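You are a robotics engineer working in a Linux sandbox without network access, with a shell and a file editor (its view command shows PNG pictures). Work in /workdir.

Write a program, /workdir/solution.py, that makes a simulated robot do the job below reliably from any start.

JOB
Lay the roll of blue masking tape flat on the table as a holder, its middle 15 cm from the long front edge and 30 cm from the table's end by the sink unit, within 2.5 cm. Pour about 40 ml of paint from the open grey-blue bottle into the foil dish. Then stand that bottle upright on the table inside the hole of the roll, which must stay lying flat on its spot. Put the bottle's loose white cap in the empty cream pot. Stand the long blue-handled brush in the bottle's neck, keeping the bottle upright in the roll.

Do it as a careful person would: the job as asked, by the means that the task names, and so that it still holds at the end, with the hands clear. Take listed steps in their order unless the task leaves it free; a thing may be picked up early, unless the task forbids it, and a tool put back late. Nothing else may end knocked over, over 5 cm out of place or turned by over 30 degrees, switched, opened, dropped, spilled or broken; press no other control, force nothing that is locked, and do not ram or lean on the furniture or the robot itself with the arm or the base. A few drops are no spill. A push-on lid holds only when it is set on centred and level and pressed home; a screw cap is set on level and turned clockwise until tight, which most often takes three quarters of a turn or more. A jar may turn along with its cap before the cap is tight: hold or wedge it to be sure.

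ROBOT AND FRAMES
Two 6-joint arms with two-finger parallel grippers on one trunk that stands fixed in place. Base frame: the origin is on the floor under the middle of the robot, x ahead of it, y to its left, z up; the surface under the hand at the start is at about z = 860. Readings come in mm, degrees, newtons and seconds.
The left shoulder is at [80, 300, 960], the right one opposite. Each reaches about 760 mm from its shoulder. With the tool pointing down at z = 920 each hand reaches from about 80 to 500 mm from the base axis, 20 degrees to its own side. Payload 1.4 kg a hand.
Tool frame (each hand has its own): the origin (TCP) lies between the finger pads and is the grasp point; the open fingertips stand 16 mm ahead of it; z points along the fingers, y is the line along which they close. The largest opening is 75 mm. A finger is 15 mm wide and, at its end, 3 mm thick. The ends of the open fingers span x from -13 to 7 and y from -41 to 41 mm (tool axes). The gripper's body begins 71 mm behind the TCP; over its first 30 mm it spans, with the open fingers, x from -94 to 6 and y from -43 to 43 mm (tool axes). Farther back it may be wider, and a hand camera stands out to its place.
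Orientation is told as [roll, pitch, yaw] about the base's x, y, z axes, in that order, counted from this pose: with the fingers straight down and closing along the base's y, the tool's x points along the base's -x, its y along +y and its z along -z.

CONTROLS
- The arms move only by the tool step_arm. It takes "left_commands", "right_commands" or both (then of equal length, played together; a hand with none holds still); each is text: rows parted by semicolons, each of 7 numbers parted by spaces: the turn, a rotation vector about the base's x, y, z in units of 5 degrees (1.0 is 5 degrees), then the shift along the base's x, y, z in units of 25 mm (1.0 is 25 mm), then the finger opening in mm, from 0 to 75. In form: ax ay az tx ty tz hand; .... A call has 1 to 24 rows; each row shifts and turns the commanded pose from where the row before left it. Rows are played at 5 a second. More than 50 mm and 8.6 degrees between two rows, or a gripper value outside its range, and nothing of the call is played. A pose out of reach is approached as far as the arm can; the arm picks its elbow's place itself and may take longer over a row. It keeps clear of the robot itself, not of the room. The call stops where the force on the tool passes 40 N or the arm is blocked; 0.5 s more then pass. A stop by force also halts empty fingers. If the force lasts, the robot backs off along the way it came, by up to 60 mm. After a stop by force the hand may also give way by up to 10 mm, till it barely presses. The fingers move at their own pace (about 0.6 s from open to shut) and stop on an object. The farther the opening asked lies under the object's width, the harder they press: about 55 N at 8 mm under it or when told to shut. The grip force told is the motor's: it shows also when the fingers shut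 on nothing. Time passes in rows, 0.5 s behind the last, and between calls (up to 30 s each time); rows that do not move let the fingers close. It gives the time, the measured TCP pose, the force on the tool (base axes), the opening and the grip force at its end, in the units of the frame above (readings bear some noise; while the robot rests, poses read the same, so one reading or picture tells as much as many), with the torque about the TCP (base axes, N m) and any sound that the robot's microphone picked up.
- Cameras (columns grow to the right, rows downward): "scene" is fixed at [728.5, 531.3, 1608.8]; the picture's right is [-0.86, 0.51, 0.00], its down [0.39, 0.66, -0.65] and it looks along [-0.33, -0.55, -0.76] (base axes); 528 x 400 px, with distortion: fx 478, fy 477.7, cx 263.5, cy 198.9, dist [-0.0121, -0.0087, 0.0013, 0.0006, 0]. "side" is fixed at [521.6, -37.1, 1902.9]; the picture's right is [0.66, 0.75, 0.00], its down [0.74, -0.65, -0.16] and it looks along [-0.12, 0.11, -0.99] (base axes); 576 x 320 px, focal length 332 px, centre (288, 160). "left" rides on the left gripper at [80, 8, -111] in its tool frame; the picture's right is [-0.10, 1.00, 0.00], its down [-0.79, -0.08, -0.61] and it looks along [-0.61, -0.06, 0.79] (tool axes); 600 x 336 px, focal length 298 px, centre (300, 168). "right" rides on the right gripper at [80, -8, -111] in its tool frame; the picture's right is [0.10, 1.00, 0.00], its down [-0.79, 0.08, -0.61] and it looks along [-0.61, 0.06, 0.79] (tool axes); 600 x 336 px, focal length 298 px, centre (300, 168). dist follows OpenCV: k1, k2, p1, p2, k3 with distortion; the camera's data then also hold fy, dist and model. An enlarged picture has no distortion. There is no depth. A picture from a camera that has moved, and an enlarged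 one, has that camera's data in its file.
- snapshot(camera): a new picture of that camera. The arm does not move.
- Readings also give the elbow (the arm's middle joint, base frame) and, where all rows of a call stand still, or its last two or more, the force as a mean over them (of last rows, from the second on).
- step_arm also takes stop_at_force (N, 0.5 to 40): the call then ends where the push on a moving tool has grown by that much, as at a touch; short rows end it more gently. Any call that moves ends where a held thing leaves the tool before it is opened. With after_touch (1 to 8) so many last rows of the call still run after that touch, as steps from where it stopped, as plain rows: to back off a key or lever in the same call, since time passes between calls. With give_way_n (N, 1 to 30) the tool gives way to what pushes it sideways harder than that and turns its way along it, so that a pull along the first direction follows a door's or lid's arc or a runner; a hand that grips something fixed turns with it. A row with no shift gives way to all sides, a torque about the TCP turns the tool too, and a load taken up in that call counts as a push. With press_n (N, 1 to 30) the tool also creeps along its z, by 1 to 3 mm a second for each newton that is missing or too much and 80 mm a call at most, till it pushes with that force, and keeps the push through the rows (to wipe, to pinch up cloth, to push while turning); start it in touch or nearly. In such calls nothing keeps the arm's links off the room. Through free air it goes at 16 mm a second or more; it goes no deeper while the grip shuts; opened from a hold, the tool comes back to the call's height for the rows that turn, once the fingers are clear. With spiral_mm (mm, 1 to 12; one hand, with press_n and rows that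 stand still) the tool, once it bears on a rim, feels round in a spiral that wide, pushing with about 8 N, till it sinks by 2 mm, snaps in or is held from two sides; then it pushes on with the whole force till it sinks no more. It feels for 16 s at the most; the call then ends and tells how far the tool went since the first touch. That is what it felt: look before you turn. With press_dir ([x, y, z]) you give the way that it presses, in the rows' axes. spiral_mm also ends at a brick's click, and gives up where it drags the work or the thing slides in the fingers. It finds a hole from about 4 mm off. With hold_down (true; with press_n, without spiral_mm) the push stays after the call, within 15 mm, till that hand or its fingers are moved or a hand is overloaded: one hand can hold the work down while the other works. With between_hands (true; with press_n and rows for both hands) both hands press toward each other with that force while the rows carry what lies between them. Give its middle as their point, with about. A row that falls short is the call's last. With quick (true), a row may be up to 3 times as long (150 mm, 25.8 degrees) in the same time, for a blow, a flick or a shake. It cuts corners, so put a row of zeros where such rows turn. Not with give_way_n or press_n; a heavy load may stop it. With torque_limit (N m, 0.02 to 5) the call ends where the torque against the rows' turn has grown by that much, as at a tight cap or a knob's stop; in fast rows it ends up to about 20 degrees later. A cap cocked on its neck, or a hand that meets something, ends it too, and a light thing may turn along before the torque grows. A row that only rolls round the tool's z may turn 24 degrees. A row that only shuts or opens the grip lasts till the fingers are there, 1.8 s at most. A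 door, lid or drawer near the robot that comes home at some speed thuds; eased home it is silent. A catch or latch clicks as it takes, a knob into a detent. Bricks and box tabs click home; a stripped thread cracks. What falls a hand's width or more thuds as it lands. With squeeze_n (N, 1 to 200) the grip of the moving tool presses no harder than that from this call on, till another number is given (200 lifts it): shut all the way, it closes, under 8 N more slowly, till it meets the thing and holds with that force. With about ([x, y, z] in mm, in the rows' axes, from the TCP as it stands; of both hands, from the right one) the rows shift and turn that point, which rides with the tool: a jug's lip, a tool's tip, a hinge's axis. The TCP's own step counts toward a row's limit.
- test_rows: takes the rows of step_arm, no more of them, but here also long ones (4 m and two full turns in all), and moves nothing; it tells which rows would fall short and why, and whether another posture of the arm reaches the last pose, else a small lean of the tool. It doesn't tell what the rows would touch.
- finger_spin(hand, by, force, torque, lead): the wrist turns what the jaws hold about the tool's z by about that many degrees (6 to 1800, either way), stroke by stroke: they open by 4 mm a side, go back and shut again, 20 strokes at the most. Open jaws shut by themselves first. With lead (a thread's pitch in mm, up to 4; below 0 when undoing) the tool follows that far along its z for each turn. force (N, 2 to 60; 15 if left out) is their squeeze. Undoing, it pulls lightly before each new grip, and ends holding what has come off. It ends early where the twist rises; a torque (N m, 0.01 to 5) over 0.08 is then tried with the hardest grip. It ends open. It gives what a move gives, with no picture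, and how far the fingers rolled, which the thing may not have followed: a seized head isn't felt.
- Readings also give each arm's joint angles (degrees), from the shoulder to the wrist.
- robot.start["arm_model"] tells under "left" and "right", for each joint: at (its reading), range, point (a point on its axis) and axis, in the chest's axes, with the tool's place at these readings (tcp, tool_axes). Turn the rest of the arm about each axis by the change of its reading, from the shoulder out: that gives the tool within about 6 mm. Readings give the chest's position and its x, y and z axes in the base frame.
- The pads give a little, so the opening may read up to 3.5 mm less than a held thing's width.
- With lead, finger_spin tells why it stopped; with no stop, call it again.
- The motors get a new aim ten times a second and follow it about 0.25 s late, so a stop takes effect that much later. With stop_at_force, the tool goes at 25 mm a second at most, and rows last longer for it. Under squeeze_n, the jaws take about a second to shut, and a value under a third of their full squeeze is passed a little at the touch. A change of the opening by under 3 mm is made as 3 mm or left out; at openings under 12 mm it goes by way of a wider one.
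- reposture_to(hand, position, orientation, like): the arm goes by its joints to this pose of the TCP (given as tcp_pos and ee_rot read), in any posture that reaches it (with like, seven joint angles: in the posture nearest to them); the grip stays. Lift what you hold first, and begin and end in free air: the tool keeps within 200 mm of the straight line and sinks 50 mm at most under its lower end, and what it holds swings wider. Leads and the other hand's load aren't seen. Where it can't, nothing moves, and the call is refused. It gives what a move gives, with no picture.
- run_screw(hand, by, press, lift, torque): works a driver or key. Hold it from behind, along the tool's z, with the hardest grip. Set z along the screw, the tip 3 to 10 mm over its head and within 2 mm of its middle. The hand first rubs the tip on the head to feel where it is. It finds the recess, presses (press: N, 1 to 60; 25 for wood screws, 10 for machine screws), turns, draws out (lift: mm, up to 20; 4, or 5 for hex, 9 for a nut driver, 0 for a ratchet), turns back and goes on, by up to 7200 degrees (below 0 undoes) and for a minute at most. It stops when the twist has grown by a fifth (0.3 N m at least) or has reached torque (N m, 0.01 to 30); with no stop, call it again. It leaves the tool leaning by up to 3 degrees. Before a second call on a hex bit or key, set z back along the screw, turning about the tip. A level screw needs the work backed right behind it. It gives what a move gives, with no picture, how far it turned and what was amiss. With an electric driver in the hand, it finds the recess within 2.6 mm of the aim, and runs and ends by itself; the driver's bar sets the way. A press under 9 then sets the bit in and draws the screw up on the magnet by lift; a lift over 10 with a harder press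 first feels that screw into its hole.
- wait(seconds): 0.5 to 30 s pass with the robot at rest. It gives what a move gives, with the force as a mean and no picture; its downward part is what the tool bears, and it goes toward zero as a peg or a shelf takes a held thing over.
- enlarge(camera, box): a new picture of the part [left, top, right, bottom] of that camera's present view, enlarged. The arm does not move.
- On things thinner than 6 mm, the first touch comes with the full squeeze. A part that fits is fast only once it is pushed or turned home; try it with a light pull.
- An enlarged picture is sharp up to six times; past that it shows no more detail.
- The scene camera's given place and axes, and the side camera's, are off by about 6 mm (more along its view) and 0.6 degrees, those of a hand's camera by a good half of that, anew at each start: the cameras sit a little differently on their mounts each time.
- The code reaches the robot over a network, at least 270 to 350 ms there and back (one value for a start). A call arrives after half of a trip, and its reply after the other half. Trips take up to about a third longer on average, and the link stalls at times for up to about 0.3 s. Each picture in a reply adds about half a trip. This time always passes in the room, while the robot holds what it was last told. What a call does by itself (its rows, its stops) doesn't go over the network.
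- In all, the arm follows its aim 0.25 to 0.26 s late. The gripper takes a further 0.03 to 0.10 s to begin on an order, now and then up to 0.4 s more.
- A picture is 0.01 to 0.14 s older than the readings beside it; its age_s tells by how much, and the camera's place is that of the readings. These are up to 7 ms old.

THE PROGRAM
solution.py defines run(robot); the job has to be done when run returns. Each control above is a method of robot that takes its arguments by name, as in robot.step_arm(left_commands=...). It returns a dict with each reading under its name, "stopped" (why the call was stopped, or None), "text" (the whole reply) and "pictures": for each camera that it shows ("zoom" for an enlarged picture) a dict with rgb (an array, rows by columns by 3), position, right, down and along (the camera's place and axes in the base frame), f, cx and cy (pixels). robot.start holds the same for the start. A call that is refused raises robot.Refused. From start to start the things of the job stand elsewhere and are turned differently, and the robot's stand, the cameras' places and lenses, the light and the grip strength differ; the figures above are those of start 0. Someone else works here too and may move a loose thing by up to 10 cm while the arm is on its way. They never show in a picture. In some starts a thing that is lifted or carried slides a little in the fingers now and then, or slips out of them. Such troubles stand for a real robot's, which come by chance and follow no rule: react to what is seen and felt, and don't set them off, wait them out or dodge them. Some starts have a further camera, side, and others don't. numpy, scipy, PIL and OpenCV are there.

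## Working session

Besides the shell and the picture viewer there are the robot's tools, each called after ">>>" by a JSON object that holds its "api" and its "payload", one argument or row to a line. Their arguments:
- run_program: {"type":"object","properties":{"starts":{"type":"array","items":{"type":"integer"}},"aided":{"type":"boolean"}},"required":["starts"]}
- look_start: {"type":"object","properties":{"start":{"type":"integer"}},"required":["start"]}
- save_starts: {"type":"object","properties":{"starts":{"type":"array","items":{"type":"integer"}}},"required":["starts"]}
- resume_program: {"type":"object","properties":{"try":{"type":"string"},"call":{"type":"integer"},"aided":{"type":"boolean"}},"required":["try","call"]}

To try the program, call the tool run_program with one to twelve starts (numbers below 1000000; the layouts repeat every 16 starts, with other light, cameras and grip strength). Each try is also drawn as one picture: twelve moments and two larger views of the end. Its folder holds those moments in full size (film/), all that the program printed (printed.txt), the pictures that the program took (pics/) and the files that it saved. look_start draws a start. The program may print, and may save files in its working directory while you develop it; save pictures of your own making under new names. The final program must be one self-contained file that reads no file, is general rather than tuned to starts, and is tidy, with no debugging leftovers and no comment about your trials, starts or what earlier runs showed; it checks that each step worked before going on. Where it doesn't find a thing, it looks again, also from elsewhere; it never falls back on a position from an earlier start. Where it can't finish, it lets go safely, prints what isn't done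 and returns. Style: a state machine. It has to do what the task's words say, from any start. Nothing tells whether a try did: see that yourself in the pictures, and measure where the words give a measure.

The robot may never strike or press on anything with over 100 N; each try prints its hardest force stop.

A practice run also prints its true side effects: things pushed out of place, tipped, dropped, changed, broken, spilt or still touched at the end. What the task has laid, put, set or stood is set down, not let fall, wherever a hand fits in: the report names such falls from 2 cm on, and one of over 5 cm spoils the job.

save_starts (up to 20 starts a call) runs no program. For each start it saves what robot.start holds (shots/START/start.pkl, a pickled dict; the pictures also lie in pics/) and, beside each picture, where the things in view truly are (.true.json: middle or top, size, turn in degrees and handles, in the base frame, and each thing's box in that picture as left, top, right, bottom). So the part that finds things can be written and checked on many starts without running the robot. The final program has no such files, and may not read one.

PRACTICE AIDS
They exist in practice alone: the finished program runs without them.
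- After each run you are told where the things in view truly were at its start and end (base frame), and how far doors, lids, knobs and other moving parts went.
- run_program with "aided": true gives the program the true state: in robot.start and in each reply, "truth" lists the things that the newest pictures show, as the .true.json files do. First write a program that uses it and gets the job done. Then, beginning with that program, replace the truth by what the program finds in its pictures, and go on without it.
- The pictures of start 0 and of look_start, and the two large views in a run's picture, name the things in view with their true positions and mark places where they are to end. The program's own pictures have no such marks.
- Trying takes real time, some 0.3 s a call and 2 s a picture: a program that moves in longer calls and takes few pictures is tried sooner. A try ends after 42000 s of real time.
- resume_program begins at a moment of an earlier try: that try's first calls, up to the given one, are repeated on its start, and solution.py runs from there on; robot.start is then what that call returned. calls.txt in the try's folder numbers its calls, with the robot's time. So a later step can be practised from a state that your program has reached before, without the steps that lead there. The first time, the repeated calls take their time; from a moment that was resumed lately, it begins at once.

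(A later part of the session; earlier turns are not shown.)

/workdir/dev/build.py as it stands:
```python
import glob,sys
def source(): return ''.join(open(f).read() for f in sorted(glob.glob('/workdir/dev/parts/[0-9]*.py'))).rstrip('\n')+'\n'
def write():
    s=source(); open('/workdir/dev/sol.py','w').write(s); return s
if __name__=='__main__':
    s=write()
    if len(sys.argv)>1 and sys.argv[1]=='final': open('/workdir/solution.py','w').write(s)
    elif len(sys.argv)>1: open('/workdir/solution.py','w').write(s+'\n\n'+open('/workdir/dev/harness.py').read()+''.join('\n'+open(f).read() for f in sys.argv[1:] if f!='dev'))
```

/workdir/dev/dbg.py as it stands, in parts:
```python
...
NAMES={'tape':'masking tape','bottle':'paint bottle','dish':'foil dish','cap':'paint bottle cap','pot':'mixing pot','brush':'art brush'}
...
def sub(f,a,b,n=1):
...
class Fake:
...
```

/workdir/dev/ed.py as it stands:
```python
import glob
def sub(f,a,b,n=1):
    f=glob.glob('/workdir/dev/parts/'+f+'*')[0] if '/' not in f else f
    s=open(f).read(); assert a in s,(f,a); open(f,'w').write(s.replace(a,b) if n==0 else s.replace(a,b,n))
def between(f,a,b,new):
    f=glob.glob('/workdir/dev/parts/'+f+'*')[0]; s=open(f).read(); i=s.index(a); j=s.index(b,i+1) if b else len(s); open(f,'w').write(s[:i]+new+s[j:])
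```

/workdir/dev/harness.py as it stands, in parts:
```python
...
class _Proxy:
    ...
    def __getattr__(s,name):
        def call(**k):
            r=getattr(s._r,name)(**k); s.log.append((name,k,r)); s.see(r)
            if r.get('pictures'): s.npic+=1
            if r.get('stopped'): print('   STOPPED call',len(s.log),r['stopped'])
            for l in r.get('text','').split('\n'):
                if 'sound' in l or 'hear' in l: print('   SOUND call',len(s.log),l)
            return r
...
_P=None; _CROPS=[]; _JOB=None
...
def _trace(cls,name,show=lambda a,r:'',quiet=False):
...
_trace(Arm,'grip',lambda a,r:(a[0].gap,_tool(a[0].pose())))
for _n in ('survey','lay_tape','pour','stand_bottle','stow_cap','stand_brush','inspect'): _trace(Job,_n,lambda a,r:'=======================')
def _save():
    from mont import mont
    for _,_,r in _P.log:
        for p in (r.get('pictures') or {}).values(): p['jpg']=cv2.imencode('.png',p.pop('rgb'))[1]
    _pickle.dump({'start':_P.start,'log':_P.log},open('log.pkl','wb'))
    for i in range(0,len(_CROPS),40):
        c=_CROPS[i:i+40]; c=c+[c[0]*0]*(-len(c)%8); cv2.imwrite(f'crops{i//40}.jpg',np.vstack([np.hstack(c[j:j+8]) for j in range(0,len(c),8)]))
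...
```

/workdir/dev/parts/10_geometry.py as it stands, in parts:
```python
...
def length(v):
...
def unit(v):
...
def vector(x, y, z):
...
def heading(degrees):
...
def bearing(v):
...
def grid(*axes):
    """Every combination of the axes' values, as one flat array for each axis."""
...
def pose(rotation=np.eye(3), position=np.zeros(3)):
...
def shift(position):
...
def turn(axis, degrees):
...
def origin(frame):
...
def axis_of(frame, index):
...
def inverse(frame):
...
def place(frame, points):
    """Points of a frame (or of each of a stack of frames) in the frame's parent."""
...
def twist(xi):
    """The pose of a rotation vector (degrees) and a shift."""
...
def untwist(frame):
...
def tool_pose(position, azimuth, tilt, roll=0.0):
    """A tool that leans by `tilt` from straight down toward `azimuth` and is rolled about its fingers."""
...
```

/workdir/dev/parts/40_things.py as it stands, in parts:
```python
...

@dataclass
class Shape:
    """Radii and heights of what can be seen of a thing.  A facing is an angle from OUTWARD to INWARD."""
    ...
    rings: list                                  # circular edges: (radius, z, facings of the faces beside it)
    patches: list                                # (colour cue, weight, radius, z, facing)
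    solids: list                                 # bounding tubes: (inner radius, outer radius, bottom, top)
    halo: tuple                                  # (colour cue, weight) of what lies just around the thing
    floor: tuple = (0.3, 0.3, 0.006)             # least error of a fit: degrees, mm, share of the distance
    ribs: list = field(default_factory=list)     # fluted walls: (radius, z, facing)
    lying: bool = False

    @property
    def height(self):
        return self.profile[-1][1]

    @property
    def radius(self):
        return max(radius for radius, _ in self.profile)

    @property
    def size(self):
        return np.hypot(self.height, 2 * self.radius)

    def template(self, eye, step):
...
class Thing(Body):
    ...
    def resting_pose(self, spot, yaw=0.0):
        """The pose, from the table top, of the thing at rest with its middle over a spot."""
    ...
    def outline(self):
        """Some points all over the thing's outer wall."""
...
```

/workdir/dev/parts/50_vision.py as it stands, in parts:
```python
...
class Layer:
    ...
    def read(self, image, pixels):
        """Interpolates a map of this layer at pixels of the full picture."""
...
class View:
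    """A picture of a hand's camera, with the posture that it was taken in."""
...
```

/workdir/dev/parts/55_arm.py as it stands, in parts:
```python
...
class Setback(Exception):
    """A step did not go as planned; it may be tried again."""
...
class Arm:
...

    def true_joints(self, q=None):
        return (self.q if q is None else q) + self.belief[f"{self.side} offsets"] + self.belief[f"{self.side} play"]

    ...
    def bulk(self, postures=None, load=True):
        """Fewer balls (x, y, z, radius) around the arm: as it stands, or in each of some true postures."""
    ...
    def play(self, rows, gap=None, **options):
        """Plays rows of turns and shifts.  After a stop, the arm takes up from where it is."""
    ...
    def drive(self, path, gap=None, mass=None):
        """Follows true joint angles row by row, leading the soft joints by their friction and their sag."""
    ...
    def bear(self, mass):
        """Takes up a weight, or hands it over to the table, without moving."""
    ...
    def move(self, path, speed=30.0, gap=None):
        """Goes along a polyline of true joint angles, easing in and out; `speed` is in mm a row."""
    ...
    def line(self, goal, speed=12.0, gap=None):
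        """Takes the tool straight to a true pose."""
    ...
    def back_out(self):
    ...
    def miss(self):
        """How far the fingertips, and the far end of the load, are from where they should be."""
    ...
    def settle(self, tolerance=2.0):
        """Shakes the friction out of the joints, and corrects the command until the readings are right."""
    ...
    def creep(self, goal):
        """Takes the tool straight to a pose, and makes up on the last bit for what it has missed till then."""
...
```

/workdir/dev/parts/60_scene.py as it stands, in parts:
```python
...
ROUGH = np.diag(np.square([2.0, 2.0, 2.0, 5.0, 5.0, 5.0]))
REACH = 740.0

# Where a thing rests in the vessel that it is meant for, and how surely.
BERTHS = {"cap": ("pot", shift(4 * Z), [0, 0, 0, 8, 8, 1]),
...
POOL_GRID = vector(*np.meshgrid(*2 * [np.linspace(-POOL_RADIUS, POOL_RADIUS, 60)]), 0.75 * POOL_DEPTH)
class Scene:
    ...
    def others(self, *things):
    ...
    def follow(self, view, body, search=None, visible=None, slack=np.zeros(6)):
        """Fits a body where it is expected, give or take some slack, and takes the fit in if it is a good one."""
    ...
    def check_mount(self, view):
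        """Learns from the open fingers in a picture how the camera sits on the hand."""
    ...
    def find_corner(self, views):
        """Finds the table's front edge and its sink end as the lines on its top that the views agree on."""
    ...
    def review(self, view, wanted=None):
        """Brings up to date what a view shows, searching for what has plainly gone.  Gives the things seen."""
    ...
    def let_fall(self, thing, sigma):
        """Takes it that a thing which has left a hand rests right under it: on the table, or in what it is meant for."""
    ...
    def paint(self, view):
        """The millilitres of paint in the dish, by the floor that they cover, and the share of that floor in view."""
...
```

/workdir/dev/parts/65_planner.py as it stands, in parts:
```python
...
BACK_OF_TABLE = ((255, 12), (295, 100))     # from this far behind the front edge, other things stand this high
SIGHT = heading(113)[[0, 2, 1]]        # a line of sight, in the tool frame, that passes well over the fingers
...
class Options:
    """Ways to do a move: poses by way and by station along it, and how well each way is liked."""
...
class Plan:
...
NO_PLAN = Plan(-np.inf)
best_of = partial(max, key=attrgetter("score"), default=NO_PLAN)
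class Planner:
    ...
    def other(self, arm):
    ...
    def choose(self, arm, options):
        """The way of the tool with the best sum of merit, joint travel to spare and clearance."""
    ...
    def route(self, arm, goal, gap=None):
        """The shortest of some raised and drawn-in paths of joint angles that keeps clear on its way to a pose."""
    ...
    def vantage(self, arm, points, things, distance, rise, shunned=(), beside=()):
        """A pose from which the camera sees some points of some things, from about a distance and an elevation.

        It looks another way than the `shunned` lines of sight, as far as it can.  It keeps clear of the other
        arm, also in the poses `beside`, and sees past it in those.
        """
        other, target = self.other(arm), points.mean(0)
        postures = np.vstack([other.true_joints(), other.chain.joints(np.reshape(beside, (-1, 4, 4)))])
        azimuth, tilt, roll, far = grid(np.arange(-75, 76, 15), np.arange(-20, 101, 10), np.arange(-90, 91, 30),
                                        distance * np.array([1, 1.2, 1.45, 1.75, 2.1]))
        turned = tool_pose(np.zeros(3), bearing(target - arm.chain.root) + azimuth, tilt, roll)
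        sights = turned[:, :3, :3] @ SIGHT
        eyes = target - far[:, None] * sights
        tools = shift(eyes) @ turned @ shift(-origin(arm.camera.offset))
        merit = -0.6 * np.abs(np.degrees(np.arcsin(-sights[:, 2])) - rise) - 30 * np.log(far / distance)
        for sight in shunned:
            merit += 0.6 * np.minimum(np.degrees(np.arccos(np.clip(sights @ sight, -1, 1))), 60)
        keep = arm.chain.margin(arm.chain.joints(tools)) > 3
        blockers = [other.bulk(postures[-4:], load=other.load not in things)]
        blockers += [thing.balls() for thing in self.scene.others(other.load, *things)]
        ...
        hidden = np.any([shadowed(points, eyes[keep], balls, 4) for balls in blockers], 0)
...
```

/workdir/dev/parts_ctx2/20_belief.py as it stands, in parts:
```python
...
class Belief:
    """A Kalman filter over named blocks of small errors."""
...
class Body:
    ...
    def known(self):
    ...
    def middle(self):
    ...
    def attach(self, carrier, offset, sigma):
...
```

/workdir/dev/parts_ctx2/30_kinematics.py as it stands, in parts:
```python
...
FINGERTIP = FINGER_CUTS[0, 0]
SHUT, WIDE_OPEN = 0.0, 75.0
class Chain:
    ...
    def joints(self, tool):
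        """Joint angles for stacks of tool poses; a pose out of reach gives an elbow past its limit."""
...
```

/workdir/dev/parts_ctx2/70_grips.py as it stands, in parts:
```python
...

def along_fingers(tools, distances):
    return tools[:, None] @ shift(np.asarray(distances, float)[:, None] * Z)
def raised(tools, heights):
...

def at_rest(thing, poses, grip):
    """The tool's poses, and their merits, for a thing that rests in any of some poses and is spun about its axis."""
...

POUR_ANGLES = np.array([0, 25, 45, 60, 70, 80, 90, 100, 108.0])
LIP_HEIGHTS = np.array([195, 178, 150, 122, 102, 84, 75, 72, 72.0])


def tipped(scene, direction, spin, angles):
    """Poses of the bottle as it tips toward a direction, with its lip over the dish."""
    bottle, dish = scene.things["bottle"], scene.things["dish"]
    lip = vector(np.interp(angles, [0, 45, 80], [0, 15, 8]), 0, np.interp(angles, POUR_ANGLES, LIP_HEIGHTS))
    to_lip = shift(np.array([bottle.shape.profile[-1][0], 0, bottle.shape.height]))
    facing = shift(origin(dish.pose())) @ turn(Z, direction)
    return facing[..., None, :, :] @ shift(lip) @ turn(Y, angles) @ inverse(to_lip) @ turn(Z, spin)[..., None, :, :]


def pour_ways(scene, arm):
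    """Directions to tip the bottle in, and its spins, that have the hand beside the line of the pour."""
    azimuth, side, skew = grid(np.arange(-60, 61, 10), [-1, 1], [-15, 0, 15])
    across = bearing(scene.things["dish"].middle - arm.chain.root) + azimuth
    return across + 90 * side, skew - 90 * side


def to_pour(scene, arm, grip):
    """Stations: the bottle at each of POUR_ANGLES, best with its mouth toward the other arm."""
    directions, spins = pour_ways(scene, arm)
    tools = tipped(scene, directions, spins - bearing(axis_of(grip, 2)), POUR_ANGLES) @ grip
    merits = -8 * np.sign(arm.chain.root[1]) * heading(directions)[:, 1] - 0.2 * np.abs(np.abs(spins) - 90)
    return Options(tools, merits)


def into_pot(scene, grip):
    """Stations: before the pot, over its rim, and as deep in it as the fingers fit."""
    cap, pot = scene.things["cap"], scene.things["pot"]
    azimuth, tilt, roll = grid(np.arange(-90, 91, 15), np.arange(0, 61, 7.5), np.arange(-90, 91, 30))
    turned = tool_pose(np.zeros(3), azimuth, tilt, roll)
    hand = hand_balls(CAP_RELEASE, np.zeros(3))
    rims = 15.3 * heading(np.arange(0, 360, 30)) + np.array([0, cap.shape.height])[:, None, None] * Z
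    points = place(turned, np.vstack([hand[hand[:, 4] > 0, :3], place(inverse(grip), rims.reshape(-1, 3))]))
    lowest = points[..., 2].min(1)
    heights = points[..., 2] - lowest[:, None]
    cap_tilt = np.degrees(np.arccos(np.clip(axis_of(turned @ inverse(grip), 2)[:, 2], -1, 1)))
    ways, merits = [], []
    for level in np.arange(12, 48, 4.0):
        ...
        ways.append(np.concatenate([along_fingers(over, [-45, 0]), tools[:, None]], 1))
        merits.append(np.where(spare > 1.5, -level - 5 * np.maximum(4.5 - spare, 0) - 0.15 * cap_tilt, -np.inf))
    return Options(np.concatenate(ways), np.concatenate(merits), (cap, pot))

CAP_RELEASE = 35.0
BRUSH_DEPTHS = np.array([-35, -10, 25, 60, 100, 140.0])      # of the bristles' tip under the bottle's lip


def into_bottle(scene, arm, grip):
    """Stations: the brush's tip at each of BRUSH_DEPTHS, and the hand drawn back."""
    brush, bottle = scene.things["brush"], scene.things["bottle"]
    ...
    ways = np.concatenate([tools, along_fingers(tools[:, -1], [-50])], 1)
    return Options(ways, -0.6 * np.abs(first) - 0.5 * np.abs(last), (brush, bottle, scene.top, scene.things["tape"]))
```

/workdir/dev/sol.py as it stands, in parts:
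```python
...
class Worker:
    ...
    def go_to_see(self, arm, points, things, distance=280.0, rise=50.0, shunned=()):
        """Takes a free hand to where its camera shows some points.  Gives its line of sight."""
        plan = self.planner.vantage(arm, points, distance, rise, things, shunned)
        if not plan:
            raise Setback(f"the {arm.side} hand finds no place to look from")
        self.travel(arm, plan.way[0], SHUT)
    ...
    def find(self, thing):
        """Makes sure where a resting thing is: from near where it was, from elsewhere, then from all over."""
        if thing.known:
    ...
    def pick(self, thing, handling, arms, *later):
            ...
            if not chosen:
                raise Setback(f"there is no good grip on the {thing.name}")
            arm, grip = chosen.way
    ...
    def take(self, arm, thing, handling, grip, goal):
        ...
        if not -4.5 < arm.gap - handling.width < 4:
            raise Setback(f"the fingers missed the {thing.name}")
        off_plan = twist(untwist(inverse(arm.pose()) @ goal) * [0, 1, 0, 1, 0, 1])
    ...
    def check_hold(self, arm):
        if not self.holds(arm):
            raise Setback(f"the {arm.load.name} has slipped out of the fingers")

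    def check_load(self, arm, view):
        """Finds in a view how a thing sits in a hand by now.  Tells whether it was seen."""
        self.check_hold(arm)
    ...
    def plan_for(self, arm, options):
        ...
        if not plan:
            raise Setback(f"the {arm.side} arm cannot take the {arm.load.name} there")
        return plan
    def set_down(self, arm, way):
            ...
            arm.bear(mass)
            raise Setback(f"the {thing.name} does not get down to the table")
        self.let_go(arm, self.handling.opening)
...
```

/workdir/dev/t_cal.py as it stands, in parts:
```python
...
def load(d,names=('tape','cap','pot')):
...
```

```bash
cd /workdir/dev; python - <<'E'
from ed import *
sub('65','''[other.bulk(postures[-4:], load=other.load not in things)]''','''[other.bulk(q, load=other.load not in things) for q in postures[-4:]]''')
between('70','@dataclass\nclass Handling','def along_fingers','''POUR_ANGLES = np.array([0, 25, 45, 60, 70, 80, 90, 100, 108.0])
LIP_HEIGHTS = np.array([195, 178, 150, 122, 102, 84, 75, 72, 72.0])
CAP_RELEASE = 35.0
BRUSH_DEPTHS = np.array([-35, -10, 25, 60, 100, 140.0])      # of the bristles' tip under the bottle's lip


@dataclass
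class Handling:
    width: float             # between the fingers
    opening: float
    squeeze: float           # N
    mass: float              # kg
    grips: np.ndarray
    merits: np.ndarray
    watched: bool = False    # whether it takes the other hand's camera to see how the thing sits


def tape_handling():
    """By its wall, one finger in the hole."""
    tilt, side = grid([0, 15, 25, 35, 45], [-1, 1])
    height = 4 + FINGERTIP * np.cos(np.radians(tilt)) + 4 * np.sin(np.radians(tilt))
    return Handling(18, 42, 25, 0.1, tool_pose(vector(0, 46 * side, height), 0, tilt), -0.15 * tilt)


def bottle_handling():
    """From the side, over its middle."""
    tilt, height = grid([62, 70, 78], [80, 90, 100])
    merits = -0.2 * np.abs(tilt - 72) - 0.2 * (height - 80)
    return Handling(51, WIDE_OPEN, 30, 0.27, tool_pose(vector(0, 0, height), 0, tilt), merits, watched=True)


def cap_handling():
    """By the very fingertips, so that it can be lowered deep into the pot."""
    tilt = np.array([0.0, 15, 30, 45])
    return Handling(30, 56, 12, 0.0, tool_pose(11 * Z, 0, tilt) @ shift((4 - FINGERTIP) * Z), -0.1 * tilt)


def brush_handling():
    """Across the handle, with the bristles toward the camera's side or away from it."""
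    along, pitch, roll = grid([57, 110], np.arange(-20, 51, 10), [0, 180])
    lying = shift(along[:, None] * Z) @ turn(Y, -90.0)
    grips = lying @ tool_pose(np.zeros(3), 180.0, pitch, roll) @ shift((3.5 - FINGERTIP) * Z)
    return Handling(6, 32, 20, 0.0, grips, -0.15 * np.abs(pitch))


HANDLINGS = {"tape": tape_handling(), "bottle": bottle_handling(), "cap": cap_handling(), "brush": brush_handling()}


''')
between('70','def at_rest(','def tipped(','''def at_rest(thing, poses, grip, merits=0.0):
    """The tool's poses, and their merits, for a thing that rests in any of some poses and is spun about its axis."""
    spins = np.arange(-20, 21, 5.0) if thing.shape.lying else np.arange(0, 360, 10.0)
    tools = poses[:, None] @ turn(Z, spins) @ grip
    merits = np.broadcast_to(merits, len(poses))[:, None] - 0.6 * np.abs(spins) * thing.shape.lying
    return tools.reshape(-1, 4, 4), merits.ravel()


def to_pick(scene, thing, grip, poses=None):
    """Stations: well before the thing, just before it, at it, and lifted."""
    tools, merit = at_rest(thing, thing.pose()[None] if poses is None else poses, grip)
    ways = np.concatenate([along_fingers(tools, [-85, -30, 0]), raised(tools, [30])], 1)
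    return Options(ways, merit, (thing, scene.top), HANDLINGS[thing.name].opening)


def to_set_down(scene, thing, poses, grip, merits=0.0, hover=30, into=None):
    """Stations: over the place, down on it, and drawn back."""
    tools, merit = at_rest(thing, poses, grip, merits)
    ways = np.concatenate([raised(tools, [hover, 0]), along_fingers(tools, [-75])], 1)
    return Options(ways, merit, (thing, scene.top, into), HANDLINGS[thing.name].opening)


''')
between('70','def pour_ways','def into_pot','''def pour_ways(scene, arm, grip):
    """Directions to tip the bottle in that have the hand beside the line of the pour, their spins and their merits.

    The best has the mouth toward the other arm, whose camera watches the dish.
    """
    dish, watcher = scene.things["dish"].middle, arm.chain.root * [1, -1, 1]
    azimuth, side, skew = grid(np.arange(-60, 61, 10), [-1, 1], [-15, 0, 15])
    directions = bearing(dish - arm.chain.root) + azimuth + 90 * side
    merits = 10 * heading(directions) @ unit(watcher - dish) - 0.2 * np.abs(skew)
    return directions, skew - 90 * side - bearing(axis_of(grip, 2)), merits


def to_pour(scene, arm, grip):
    """Stations: the bottle at each of POUR_ANGLES."""
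    directions, spins, merits = pour_ways(scene, arm, grip)
    return Options(tipped(scene, directions, spins, POUR_ANGLES) @ grip, merits)


''')
sub('70','def into_pot(scene, grip):','def into_pot(scene, _, grip):')
between('70','CAP_RELEASE = 35.0\nBRUSH_DEPTHS = np.array([-35, -10, 25, 60, 100, 140.0])      # of the bristles\' tip under the bottle\'s lip\n\n\ndef into_bottle','    """Stations: the brush','def into_bottle(scene, arm, grip):\n')
sub('70','''    return Options(ways, -0.6 * np.abs(first) - 0.5 * np.abs(last), (brush, bottle, scene.top, scene.things["tape"]))
''','''    fits = grip[2, 3] < brush.shape.height - BRUSH_DEPTHS[-1] - 12
    merits = np.where(fits, -0.6 * np.abs(first) - 0.5 * np.abs(last), -np.inf)
    return Options(ways, merits, (brush, bottle, scene.top, scene.things["tape"]))
''')
E
cat > parts/75_worker.py <<'E'
# ----------------------------------------------------------------------------------------------------
# Skills: looking, picking up and setting down.  A use is a function of an arm and a grip that gives Options.
# ----------------------------------------------------------------------------------------------------

# Postures of the left arm (the right one's are mirrored): azimuth and distance from its root, height, tilt, roll.
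PARKED = (0, 240, 1070, 15, 0)
SURVEY_POSTURES = [(-35, 300, 1070, 18, 0), (-40, 490, 1090, 33, -70), (0, 480, 1090, 28, 80), (5, 280, 1070, 16, 0)]
WIDER_POSTURES = [(-20, 380, 1100, 5, 0), (-60, 420, 1080, 20, -30), (30, 400, 1090, 20, 40)]

LIFT_OFF = np.array([-30.0, 0.0, 110.0])
TOUCH = 3.0              # a hand is sent this far past a touch, which its soft joints take up
IN_HAND_SIGMA = np.array([1.5, 1.5, 0, 1.5, 1.5, 2.0])
AWKWARD = -32.0          # a thing whose best grip scores under this is first moved to a handier place


def posture(arm, azimuth, distance, height, tilt, roll):
    mirror = np.sign(arm.chain.root[1])
    position = arm.chain.root * [1, 1, 0] + distance * heading(mirror * azimuth) + height * Z
    return tool_pose(position, mirror * azimuth, tilt, mirror * roll)


class Worker:
    def __init__(self, robot):
        belief = Belief()
        self.arms = [Arm(robot, side, belief) for side in ("left", "right")]
        self.scene = Scene(belief, self.arms)
        self.planner = Planner(self.scene)
        self.taken_with = None
        for arm in self.arms:
            self.scene.check_mount(View(robot.start["pictures"][arm.side], arm))
            arm.way_out = [shift(LIFT_OFF) @ arm.pose()]

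    @property
    def free_arms(self):
        return [arm for arm in self.arms if not arm.load]

    def travel(self, arm, goal, gap=None):
        arm.back_out()
        arm.move(self.planner.route(arm, goal, gap), 18.0 if arm.load else 33.0, gap)

    def park(self, *arms):
        for arm in arms:
            goal = posture(arm, *PARKED)
            if length(origin(arm.pose()) - origin(goal)) > 30:
                self.travel(arm, goal)

    # Looking

    def glance(self):
        """Parks the free hands and looks over the table from there.  Gives the things seen."""
        self.park(*self.free_arms)
        return set().union(*(self.scene.review(arm.view()) for arm in self.free_arms))

    def survey(self, sought):
        """Looks over the table from many places for some things, and for the table's corner if that isn't known."""
        self.park(*self.free_arms)
        views = []
        for postures in (SURVEY_POSTURES, WIDER_POSTURES):
            for arm in self.free_arms:
                for angles in postures:
                    self.travel(arm, posture(arm, *angles), SHUT)
                    views.append(arm.view())
                self.park(arm)
            placed = self.scene.survey(views, sought)
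            sought = [thing for thing in sought if thing not in placed]
            if self.scene.others() and not self.scene.corner.known:
                self.scene.find_corner(views)
            if self.scene.corner.known and not sought:
                return
        raise Setback(f"the {(sought + [self.scene.corner])[0].name} is not to be found")

    def go_to_see(self, arm, points, things, distance=300.0, rise=50.0, shunned=(), beside=()):
        """Takes a free hand to where its camera shows some points.  Gives its line of sight."""
        plan = self.planner.vantage(arm, points, things, distance, rise, shunned, beside)
        if not plan:
            raise Setback(f"the {arm.side} hand finds no place to look from")
        self.travel(arm, plan.way[0], SHUT)
        return plan.way[0][:3, :3] @ SIGHT

    def find(self, thing):
        """Makes sure where a resting thing is: from near where it was, from elsewhere, then from all over."""
        arm, sights = min(self.free_arms, key=lambda arm: length(thing.middle - arm.chain.root)), []
        self.park(*(other for other in self.free_arms if other is not arm))
        for distance in (300.0, 360.0):
            sights.append(self.go_to_see(arm, thing.outline(), [thing], distance, shunned=sights))
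            if thing in self.scene.review(arm.view(), thing):
                return
        self.survey([thing])

    def expect(self, view, thing):
        """Checks that a view shows a resting thing about where it was."""
        before = thing.outline()
        if thing not in self.scene.review(view, thing):
            raise Setback(f"the {thing.name} is not seen where it was")
        if cdist(before, thing.outline()).min(1).max() > 20 + thing.shape.radius / 4:
            raise Setback(f"the {thing.name} has been moved")

    def sees_load(self, arm, view):
        """Finds in a view how a thing sits in a hand by now.  Tells whether it was seen."""
        if not arm.holds:
            raise Setback(f"the {arm.load.name} has slipped out of the fingers")
        return any(self.scene.follow(view, arm.load, slack=slide * IN_HAND_SIGMA).good for slide in (0.7, 3.0, 7.0))

    def watch_load(self, arm, also=(), rise=30.0, shunned=(), beside=()):
        """Has the other hand see how a load sits, with some things in view too.  Gives its line of sight."""
        watcher, things, sights = self.planner.other(arm), [arm.load, *also], list(shunned)
        points = np.vstack([thing.outline() for thing in things])
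        for _ in range(3):
            sights.append(self.go_to_see(watcher, points, things, rise=rise, shunned=sights, beside=beside))
            for thing in also:
                self.expect(watcher.view(thing.outline()), thing)
            if self.sees_load(arm, watcher.view(arm.load.outline())):
                return sights[-1]
        raise Setback(f"the {arm.load.name} is not seen in the fingers")

    def sits_well(self, arm):
        """Looks whether a load still sits in the fingers much as it was taken."""
        if HANDLINGS[arm.load.name].watched:
            self.watch_load(arm)
        else:
            self.sees_load(arm, arm.view())
        slide = untwist(inverse(self.taken_with) @ arm.grip_pose)
        return length(slide[:3]) < 12 and length(slide[3:]) < 14

    # Choosing grips and places

    def worth(self, arm, grip, uses):
        return sum(self.planner.choose(arm, use(arm, grip)).score for use in uses)

    def grips_for(self, thing):
        handling = HANDLINGS[thing.name]
        return [(arm, grip, merit) for arm in self.arms for grip, merit in zip(handling.grips, handling.merits)]

    def best_grip(self, thing, *uses):
        """A plan whose way is (arm, grip): the best one for picking a thing up and for some uses."""
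        best = NO_PLAN
        for arm, grip, merit in self.grips_for(thing):
            score = merit + self.planner.choose(arm, to_pick(self.scene, thing, grip)).score
            if np.isfinite(score):
                best = best_of([best, Plan(score + self.worth(arm, grip, uses), way=(arm, grip))])
        return best

    def spare_places(self, thing):
        """Resting poses on the free strip of the table that leave the roll's spot free, and their merits."""
        corner = self.scene.corner.pose()
        spots = place(corner, vector(*grid(np.arange(50, 220, 25), np.arange(-900, -80, 35)), 0))
        yaws = np.arange(0, 360, 15.0) if thing.shape.lying else np.zeros(1)
        poses = self.scene.top.pose() @ thing.resting_pose(spots[:, None], yaws).reshape(-1, 4, 4)
        balls = thing.shape.balls()
        points = place(poses, balls[:, :3])
        on_table = (points - origin(corner)) @ corner[:3, :3]
        rooms = [on_table[..., 0], BACK_OF_TABLE[0][0] - on_table[..., 0], length((on_table - TAPE_SPOT)[..., :2]) - 70]
        rooms += [other.distance(points) - 10 for other in self.scene.others(thing)]
        free = np.min(np.min(rooms, 0) - balls[:, 3], 1) > 20
        return poses[free], -0.02 * length(points[free].mean(1) - thing.middle)

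    def handy_places(self, thing, uses):
        """The spare places from which a thing can best be picked up for some uses, and their merits."""
        poses, merits = self.spare_places(thing)
        ease = np.full(len(poses), -np.inf)
        for arm, grip, merit in self.grips_for(thing):
            score = merit + self.worth(arm, grip, uses)
            if np.isfinite(score):
                hopes = self.planner.hopes(arm, to_pick(self.scene, thing, grip, poses))[1]
                ease = np.maximum(ease, score + hopes.reshape(len(poses), -1).max(1))
        best = np.argsort(-merits - ease)[:80]
        return poses[best], (merits + ease)[best], ease.max()

    def plan_for(self, arm, use):
        plan = self.planner.choose(arm, use(arm, arm.grip_pose))
        if not plan:
            raise Setback(f"the {arm.side} arm cannot take the {arm.load.name} there")
        return plan

    # Picking up

    def fetch(self, thing, *uses):
        """Gives an arm that holds a thing in a grip that suits some uses."""
        for arm in self.arms:
            if arm.load is thing and self.sits_well(arm):
                self.park(self.planner.other(arm))
                if np.isfinite(self.worth(arm, arm.grip_pose, uses)):
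                    return arm
            if arm.load:
                self.put_aside(arm)
        if thing not in self.glance():
            self.find(thing)
            self.park(*self.arms)
        chosen = self.best_grip(thing, *uses)
        if chosen.score < AWKWARD and self.make_handy(thing, uses, chosen.score):
            chosen = self.best_grip(thing, *uses)
        if not chosen:
            raise Setback(f"there is no good grip on the {thing.name}")
        return self.pick(thing, *chosen.way)

    def make_handy(self, thing, uses, present_score):
        """Moves a thing to where it can be gripped much better for some uses.  Tells whether it did."""
        poses, merits, ease = self.handy_places(thing, uses)

        def there(_, grip):
            return to_set_down(self.scene, thing, poses, grip, merits)

        chosen = ease > present_score + 12 and self.best_grip(thing, there)
        if chosen:
            self.carry_and_set_down(self.pick(thing, *chosen.way), there)
            self.park(*self.arms)
        return bool(chosen)

    def pick(self, thing, arm, grip):
        """Picks a thing up, looking at it twice on the way in, and lifts it a little.  Gives the arm."""
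        handling = HANDLINGS[thing.name]
        plan = self.planner.choose(arm, to_pick(self.scene, thing, grip))

        def station(index):
            return to_pick(self.scene, thing, grip).ways[plan.index, index]

        self.travel(arm, station(0), handling.opening)
        self.expect(arm.view(), thing)
        arm.way_out = [station(0)]
        arm.line(station(1))
        arm.settle()
        self.expect(arm.view(), thing)
        goal = station(2)
        arm.creep(shift(-TOUCH * thing.shape.lying * Z) @ goal)
        arm.grip(SHUT, squeeze_n=handling.squeeze)
        if not -4.5 < arm.gap - handling.width < 4:
            arm.grip(handling.opening)
            raise Setback(f"the fingers missed the {thing.name}")
        off_plan = twist(untwist(inverse(arm.pose()) @ goal) * [0, 1, 0, 1, 0, 1])
        thing.attach(arm, off_plan @ inverse(grip), IN_HAND_SIGMA)
        arm.load, arm.way_out, self.taken_with = thing, [], grip
        arm.bear(handling.mass)
        arm.line(shift(30 * Z) @ goal, 8)
        arm.settle(3.0)
        if not self.sits_well(arm):
            raise Setback(f"the {thing.name} has slid in the fingers")
        self.park(self.planner.other(arm))
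        return arm

    # Setting down

    def carry_and_set_down(self, arm, use, into=()):
        """Takes a load over its place, looks how it sits by now, sets it down and sees that it rests there."""
        thing, plan = arm.load, self.plan_for(arm, use)
        self.travel(arm, plan.way[0])
        arm.settle()
        if HANDLINGS[thing.name].watched:
            eye = self.planner.other(arm)
            self.watch_load(arm, into, beside=plan.way)
        else:
            eye, view = arm, arm.view()
            self.sees_load(arm, view)
            self.scene.follow(view, self.scene.corner)
        over, down, back = use(arm, arm.grip_pose).ways[plan.index]
        arm.line(over)
        arm.way_out = [over]
        self.lower(arm, down)
        if thing.outline()[:, 2].min() > self.scene.top.height + 10:
            arm.bear(HANDLINGS[thing.name].mass)
            raise Setback(f"the {thing.name} does not get down to the table")
        self.let_go(arm, back=[back])
        if thing not in self.scene.review(eye.view(), thing):
            self.find(thing)

    @staticmethod
    def lower(arm, down):
        """Lowers a load to where it touches, and hands its weight over."""
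        if origin(arm.pose())[2] > origin(down)[2] + 15:
            arm.line(shift(12 * Z) @ down, 6)
            arm.settle()
        arm.creep(shift(-TOUCH * Z) @ down)
        arm.bear(0.0)

    def let_go(self, arm, back=None, opening=None, sigma=4.0):
        """Opens the fingers and draws them back through some poses, or else a little along themselves."""
        thing, arm.load = arm.load, None
        self.scene.let_fall(thing, sigma)
        arm.way_out = [arm.pose() @ shift(-60 * Z)] if back is None else list(back)[::-1]
        arm.grip(opening or HANDLINGS[thing.name].opening)
        arm.back_out()

    def put_aside(self, arm):
        """Sets a load down out of the way: on a spare place, unless it is as good as down already."""
        thing = arm.load
        height = thing.outline()[:, 2].min() - self.scene.top.height
        poses, merits = self.spare_places(thing)
        nearest = np.argsort(-merits)[:200]

        def aside(_, grip):
            return to_set_down(self.scene, thing, poses[nearest], grip, 5 * merits[nearest])

        self.park(self.planner.other(arm))
        if height > 18 and np.isfinite(self.worth(arm, arm.grip_pose, [aside])):
            self.carry_and_set_down(arm, aside)
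        else:
            self.lower(arm, shift(-height * Z) @ arm.pose())
            self.let_go(arm, sigma=10.0)

    def recover(self):
        """Lets go of what has slipped, and backs out of tight places."""
        for arm in self.arms:
            if arm.load:
                arm.back_out()
                arm.grip(SHUT)
                if not arm.holds:
                    arm.bear(0.0)
                    self.let_go(arm, sigma=20.0)
            arm.back_out()


E
cat > parts/90_job.py <<'E'
# ----------------------------------------------------------------------------------------------------
# The job
# ----------------------------------------------------------------------------------------------------

DOSE, LEAST_DOSE = 39.5, 36.0
WATCH_FROM, MOST_TIP = 45.0, 106.0     # the bottle's angles between which paint may run
MOST_SETBACKS = 6                      # of each step


class State(Enum):
    SURVEY = "find the things"
    LAY_TAPE = "lay the tape roll on its spot"
    POUR = "pour the paint into the dish"
    STAND_BOTTLE = "stand the bottle in the roll"
    STOW_CAP = "put the cap in the pot"
    STAND_BRUSH = "stand the brush in the bottle"
    INSPECT = "check the result"
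    RECOVER = "recover from a setback"
    GIVE_UP = "put everything down"
    FINISHED = "finished"


def apart(first, second):
    return length((first - second)[:2])


class Job:
    """The state machine.  After each state it goes on with the first step whose goal is not met."""

    def __init__(self, robot):
        self.worker = Worker(robot)
        self.scene, self.planner = self.worker.scene, self.worker.planner
        self.tape, self.bottle, self.dish, self.cap, self.pot, self.brush = self.scene.things.values()
        self.poured, self.runs_from, self.inspected = 0.0, WATCH_FROM, False
        self.setbacks = Counter()
        self.handlers = {State.SURVEY: self.survey, State.LAY_TAPE: self.lay_tape, State.POUR: self.pour,
                         State.STAND_BOTTLE: self.stand_bottle, State.STOW_CAP: self.stow_cap,
                         State.STAND_BRUSH: self.stand_brush, State.INSPECT: self.inspect,
                         State.RECOVER: self.worker.recover, State.GIVE_UP: self.give_up}

    def run(self):
        state = State.SURVEY
        while state is not State.FINISHED:
            try:
                self.handlers[state]()
            except Setback as setback:
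                print(f"Setback while trying to {state.value}: {setback}")
                self.setbacks[state] += 1
                state = State.RECOVER if self.setbacks[State.RECOVER] < MOST_SETBACKS else State.FINISHED
            else:
                state = State.FINISHED if state is State.GIVE_UP else self.next_state()
        left = self.steps_left()
        print("Not done: " + "; ".join(step.value for step in left) if left else "The job is done.")

    def next_state(self):
        left = self.steps_left()
        if not left:
            return State.FINISHED
        if self.setbacks[left[0]] < MOST_SETBACKS:
            return left[0]
        return State.GIVE_UP if self.setbacks[State.GIVE_UP] < MOST_SETBACKS else State.FINISHED

    def steps_left(self):
        surveyed = self.scene.corner.known and all(thing.known for thing in self.scene.things.values())
        goals = {State.SURVEY: surveyed,
                 State.LAY_TAPE: surveyed and self.rests_at(self.tape, self.spot, 14),
                 State.POUR: self.poured >= LEAST_DOSE,
                 State.STAND_BOTTLE: surveyed and self.rests_at(self.bottle, self.tape.middle, 25),
                 State.STOW_CAP: self.cap.carrier is self.pot,
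                 State.STAND_BRUSH: self.brush.carrier is self.bottle,
                 State.INSPECT: self.inspected}
        return [step for step, met in goals.items() if not met]

    def rests_at(self, thing, point, tolerance):
        return thing.carrier is self.scene.top and apart(thing.middle, point) < tolerance

    def confirm(self, step):
        if step in self.steps_left():
            raise Setback("it did not work")

    @property
    def spot(self):
        return place(self.scene.corner.pose(), TAPE_SPOT[None])[0]

    def survey(self):
        self.worker.survey([thing for thing in self.scene.things.values() if not thing.known])

    def on_spot(self, _, grip):
        return to_set_down(self.scene, self.tape, shift(self.spot)[None], grip)

    def lay_tape(self):
        self.worker.carry_and_set_down(self.worker.fetch(self.tape, self.on_spot), self.on_spot)
        self.confirm(State.LAY_TAPE)

    def pour(self):
        worker, over_dish = self.worker, partial(to_pour, self.scene)
        if self.setbacks[State.POUR] and not self.bottle.carrier is self.scene.top:
            worker.find(self.dish)
        arm = worker.fetch(self.bottle, over_dish, self.in_roll)
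        watcher, plan = self.planner.other(arm), worker.plan_for(arm, over_dish)
        worker.travel(arm, plan.way[0])
        arm.settle()
        worker.watch_load(arm)
        worker.go_to_see(watcher, place(self.dish.pose(), POOL_GRID[9::14, 9::14].reshape(-1, 3)), [self.dish], 290, 60,
                         beside=plan.way[:-1])
        worker.expect(watcher.view(), self.dish)
        direction, spin, _ = (values[plan.index] for values in pour_ways(self.scene, arm, arm.grip_pose))

        def tips(*angles):
            return tipped(self.scene, direction, spin, np.array(angles, float)) @ arm.grip_pose

        for _ in range(8):
            self.measure_paint(watcher)
            if self.poured >= LEAST_DOSE:
                break
            self.pour_once(arm, watcher, tips)
        arm.back_out()
        self.confirm(State.POUR)

    def measure_paint(self, watcher):
        """Brings the amount in the dish up to date.  Gives what has been added."""
        view = watcher.view(self.dish.outline())
        fit = self.scene.follow(view, self.dish)
        amount, share = self.scene.paint(view)
        if share < 0.5 or fit.quality < 0.2:
            raise Setback("the dish is not in plain view")
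        added, self.poured = amount - self.poured, amount
        return added

    def pour_once(self, arm, watcher, tips):
        """Tips the bottle bit by bit, keeping the flow thin, and tips it back just before the dose is in the dish."""
        angle, first = self.runs_from, self.poured
        arm.move(arm.chain.joints(tips(*POUR_ANGLES[3 * bool(arm.way_out):][POUR_ANGLES[3 * bool(arm.way_out):] < angle], angle)), 15)
        arm.way_out = list(tips(0, 25, 45))
        while angle < MOST_TIP:
            flow = self.measure_paint(watcher)
            if self.poured + 1.3 * max(flow, 0) + 1 >= DOSE:
                break
            if self.poured < first + 1:
                self.runs_from = max(angle - 3, WATCH_FROM)
                angle += np.interp(angle, [45, 65], [5, 1.5]) if first < 1 else 1
            else:
                angle += np.interp(flow, [0, 2, 4, 7], [1, 0.5, 0, -1])
            arm.drive(arm.chain.joints(tips(angle, angle)))
        self.runs_from = max(self.runs_from, angle - 4)
        arm.move(arm.chain.joints(tips(max(angle - 25, WATCH_FROM))), 25)
        arm.play(np.zeros((8, 6)))

    def in_roll(self, _, grip):
        return to_set_down(self.scene, self.bottle, self.tape.pose()[None], grip, hover=45, into=self.tape)

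    def stand_bottle(self):
        self.worker.carry_and_set_down(self.worker.fetch(self.bottle, self.in_roll), self.in_roll, [self.tape])
        self.confirm(State.STAND_BOTTLE)

    def stow_cap(self):
        worker, cap, pot, in_pot = self.worker, self.cap, self.pot, partial(into_pot, self.scene)
        if cap.carrier is not self.scene.top:
            worker.find(pot)
        arm = worker.fetch(cap, in_pot)
        plan = worker.plan_for(arm, in_pot)

        def stations():
            return in_pot(arm, arm.grip_pose).ways[plan.index]

        worker.travel(arm, plan.way[0])
        worker.expect(arm.view(), pot)
        arm.line(stations()[1])
        arm.settle(1.5)
        view = arm.view()
        worker.sees_load(arm, view)
        worker.expect(view, pot)
        before, over, down = stations()
        arm.line(over)
        arm.way_out = [before, over]
        arm.creep(down)
        if arm.miss() > 10:
            raise Setback("the cap does not get into the pot")
        worker.let_go(arm, [over, before], CAP_RELEASE)
        self.confirm(State.STOW_CAP)

    def stand_brush(self):
        worker, brush, bottle, in_neck = self.worker, self.brush, self.bottle, partial(into_bottle, self.scene)
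        arm = worker.fetch(brush, in_neck)
        watcher, plan = self.planner.other(arm), worker.plan_for(arm, in_neck)

        def stations():
            return in_neck(arm, arm.grip_pose).ways[plan.index]

        worker.travel(arm, plan.way[0])
        sights = []
        for _ in range(2):
            arm.settle(1.5)
            sights.append(worker.watch_load(arm, [bottle], 20, sights, plan.way))
            arm.line(stations()[1])
        arm.settle(1.5)
        way = stations()
        arm.way_out = [way[0]]
        arm.line(way[2], 5)
        if not worker.sees_load(arm, watcher.view(brush.outline())) or length(origin(stations()[2] - way[2])) > 10:
            raise Setback("the brush has missed the neck")
        for station in way[3:-1]:
            arm.way_out.append(arm.pose())
            arm.line(station, 7)
        worker.let_go(arm, way[-1:], 50)
        self.confirm(State.STAND_BRUSH)

    def inspect(self):
        self.worker.park(*self.worker.arms)
        for thing in (self.tape, self.bottle, self.brush):
            self.worker.find(thing)
        self.worker.park(*self.worker.arms)
        self.inspected = self.steps_left() == [State.INSPECT]

    def give_up(self):
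        for arm in self.worker.arms:
            if arm.load:
                self.worker.put_aside(arm)
        self.worker.park(*self.worker.arms)


def run(robot):
    Job(robot).run()
E
python - <<'E'
from ed import *
sub('55','''    def true_joints(self''','''    @property
    def holds(self):
        return self.load is not None and self.gap > 1.5

    def true_joints(self''')
sub('60','''REACH = 740.0
''','''REACH = 740.0
TAPE_SPOT = np.array([150.0, -300.0, 0.0])     # from the table's corner: in from the front edge, and along it
''')
s=open('harness.py').read()
s=s.replace("for _n in ('survey','lay_tape'","""_trace(Worker,'make_handy',lambda a,r:r)
_trace(Worker,'handy_places',lambda a,r:(len(r[0]),round(float(r[2]),1)))
_trace(Worker,'sits_well',lambda a,r:(r,untwist(inverse(a[0].taken_with)@a[1].grip_pose).round(1)))
_trace(Worker,'recover'); _trace(Worker,'put_aside'); _trace(Worker,'find',lambda a,r:a[1].name)
_paint=Scene.paint; _PCROPS=[]
def _logged_paint(self,view):
    r=_paint(self,view); b=self.things['bottle']; a=np.degrees(np.arccos(axis_of(b.pose(),2)[2]))
    print(f'      paint t={_P.t:.1f} angle={a:.1f} ml={r[0]:.1f} share={r[1]:.2f}')
    im=cv2.resize(np.ascontiguousarray(view.rgb[...,::-1]),(300,168),interpolation=cv2.INTER_AREA); cv2.putText(im,f'{a:.0f}deg {r[0]:.1f}ml {r[1]:.2f}',(2,12),0,.45,(0,255,255),1); _PCROPS.append(im)
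    _PREC.append(dict(jpg=cv2.imencode('.png',view.rgb)[1],cam=view.pose(),f=view.focal,c=view.centre,dish=self.things['dish'].pose(),ang=a,ml=r[0],share=r[1],t=_P.t))
    return r
Scene.paint=_logged_paint; _PREC=[]
for _n in ('survey','lay_tape'""")
s=s.replace("    for i in range(0,len(_CROPS),40):","""    if _PCROPS:
        c=_PCROPS[:1]+_PCROPS[-19:]; c=c+[c[0]*0]*(-len(c)%5); cv2.imwrite('paint.jpg',np.vstack([np.hstack(c[j:j+5]) for j in range(0,len(c),5)])); _pickle.dump(_PREC,open('paint.pkl','wb'))
    for i in range(0,len(_CROPS),40):""")
open('harness.py','w').write(s)
E
cat > t_plan.py <<'E'
from dbg import *
import json
def setup(n,move={}):
    st=pickle.load(open(f'/workdir/shots/{n}/start.pkl','rb')); job=Job(Fake(st)); sc=job.scene; T={}
    for f in glob.glob(f'/workdir/shots/{n}/pics/*.true.json'):
        for t in json.load(open(f))['things']: T[t['name']]=t
    for k,v in NAMES.items():
        th=sc.things[k]; th.rest(sc.top,th.resting_pose(np.array(T[v]['centre'])+move.get(k,0),T[v]['yaw']),1)
    c=np.array(T['steel table']['top'])+[-460,700,-860]; sc.corner.attach(sc.top,shift(c),[0,0,.1,1,1,0])
    for a in job.worker.arms:
        a.q=a.aim=a.chain.joints(posture(a,*PARKED)); a.gap=0; a.way_out=[]
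    return job
def rest(job,th,p): th.rest(job.scene.top,th.resting_pose(p),1)
def show(p): return f"{p.score:6.1f} {p.way[0].side[0] if p else '-'}"
def trial(job):
    w=job.worker; sc=job.scene; out=[]
    def step(th,*uses):
        t0=time.time(); p=w.best_grip(th,*uses); s=f'{th.name} {show(p)}'
        if p.score<AWKWARD:
            poses,merits,ease=w.handy_places(th,uses); q=w.best_grip(th,lambda _,g:to_set_down(sc,th,poses,g,merits)); s+=f' [ease {ease:.1f} move {show(q)}]'
        out.append(s+f' {time.time()-t0:.0f}s')
    step(job.tape,job.on_spot); rest(job,job.tape,job.spot)
    step(job.bottle,partial(to_pour,sc),job.in_roll); rest(job,job.bottle,job.spot)
    step(job.cap,partial(into_pot,sc)); job.cap.attach(job.pot,shift(4*Z),np.zeros(6))
    step(job.brush,partial(into_bottle,sc))
    return ' | '.join(out)
if __name__=='__main__':
    for n in (map(int,sys.argv[1:]) if sys.argv[1:] else range(16)): print(n,trial(setup(n)),flush=True)
E
python t_plan.py
```

```text
0 tape   -2.5 l 0s | bottle   -0.6 r 1s | cap  -39.1 r [ease -38.9 move  -41.1 l] 8s | brush   -inf - [ease -2.0 move   -8.6 r] 1s
1 tape   -8.2 l 0s | bottle  -15.4 r 1s | cap  -49.1 r [ease -47.4 move  -53.6 r] 8s | brush   -inf - [ease -6.2 move  -22.3 r] 1s
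2 tape   -5.4 l 0s | bottle   -1.4 r 0s | cap  -36.4 r [ease -33.1 move  -36.8 r] 8s | brush   -inf - [ease -4.6 move  -13.5 r] 1s
3 tape   -5.1 l 0s | bottle   -1.3 r 1s | cap  -43.4 r [ease -40.9 move  -45.2 l] 8s | brush   -inf - [ease -4.5 move  -16.1 r] 1s
4 tape   -5.3 l 0s | bottle   -0.5 r 1s | cap  -39.0 r [ease -39.0 move  -42.4 r] 8s | brush   -inf - [ease -4.6 move  -11.1 r] 0s
5 tape   -5.0 l 0s | bottle   -0.0 r 1s | cap  -37.8 r [ease -37.6 move  -41.4 r] 7s | brush   -8.5 r 0s
6 tape   -5.4 l 0s | bottle   -1.0 r 0s | cap  -41.4 r [ease -40.8 move  -44.4 r] 8s | brush  -20.8 r 0s
7 tape   -2.5 l 0s | bottle   -0.5 r 1s | cap  -37.5 r [ease -36.7 move  -39.4 l] 8s | brush   -inf - [ease -2.0 move   -8.1 r] 0s
8 tape   -8.1 l 0s | bottle   -1.2 r 0s | cap  -47.8 r [ease -45.7 move  -52.0 l] 7s | brush  -32.7 r [ease -6.2 move  -21.3 r] 1s
9 tape   -5.5 l 0s | bottle   -0.7 r 0s | cap  -37.0 r [ease -34.0 move  -37.6 r] 8s | brush   -inf - [ease -4.6 move  -19.3 r] 0s
10 tape   -5.6 l 0s | bottle   -0.8 r 1s | cap  -43.3 r [ease -40.8 move  -45.1 l] 7s | brush   -4.8 r 0s
11 tape   -5.6 l 0s | bottle   -0.9 r 0s | cap  -43.2 r [ease -40.7 move  -45.1 l] 7s | brush   -5.3 r 0s
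12 tape   -4.0 l 0s | bottle   -0.9 r 0s | cap  -33.3 r [ease -33.0 move  -35.2 r] 7s | brush   -3.2 r 0s
13 tape   -5.0 l 0s | bottle   -0.5 r 0s | cap  -43.3 r [ease -40.8 move  -45.1 l] 7s | brush   -8.4 r 0s
14 tape   -3.2 l 0s | bottle   -0.7 r 0s | cap  -37.6 r [ease -36.8 move  -41.0 l] 8s | brush   -7.0 r 0s
15 tape   -3.8 l 0s | bottle   -2.0 r 1s | cap  -35.4 r [ease -33.2 move  -36.7 l] 8s | brush   -7.7 r 0s
```

```bash
cd /workdir/dev; python - <<'E'
from ed import *
sub('70','np.where(spare > 1.5, -level - 5','np.where(spare > 1.5, 30 - level - 5')
E
python build.py dev
```

```text
(no output)
```

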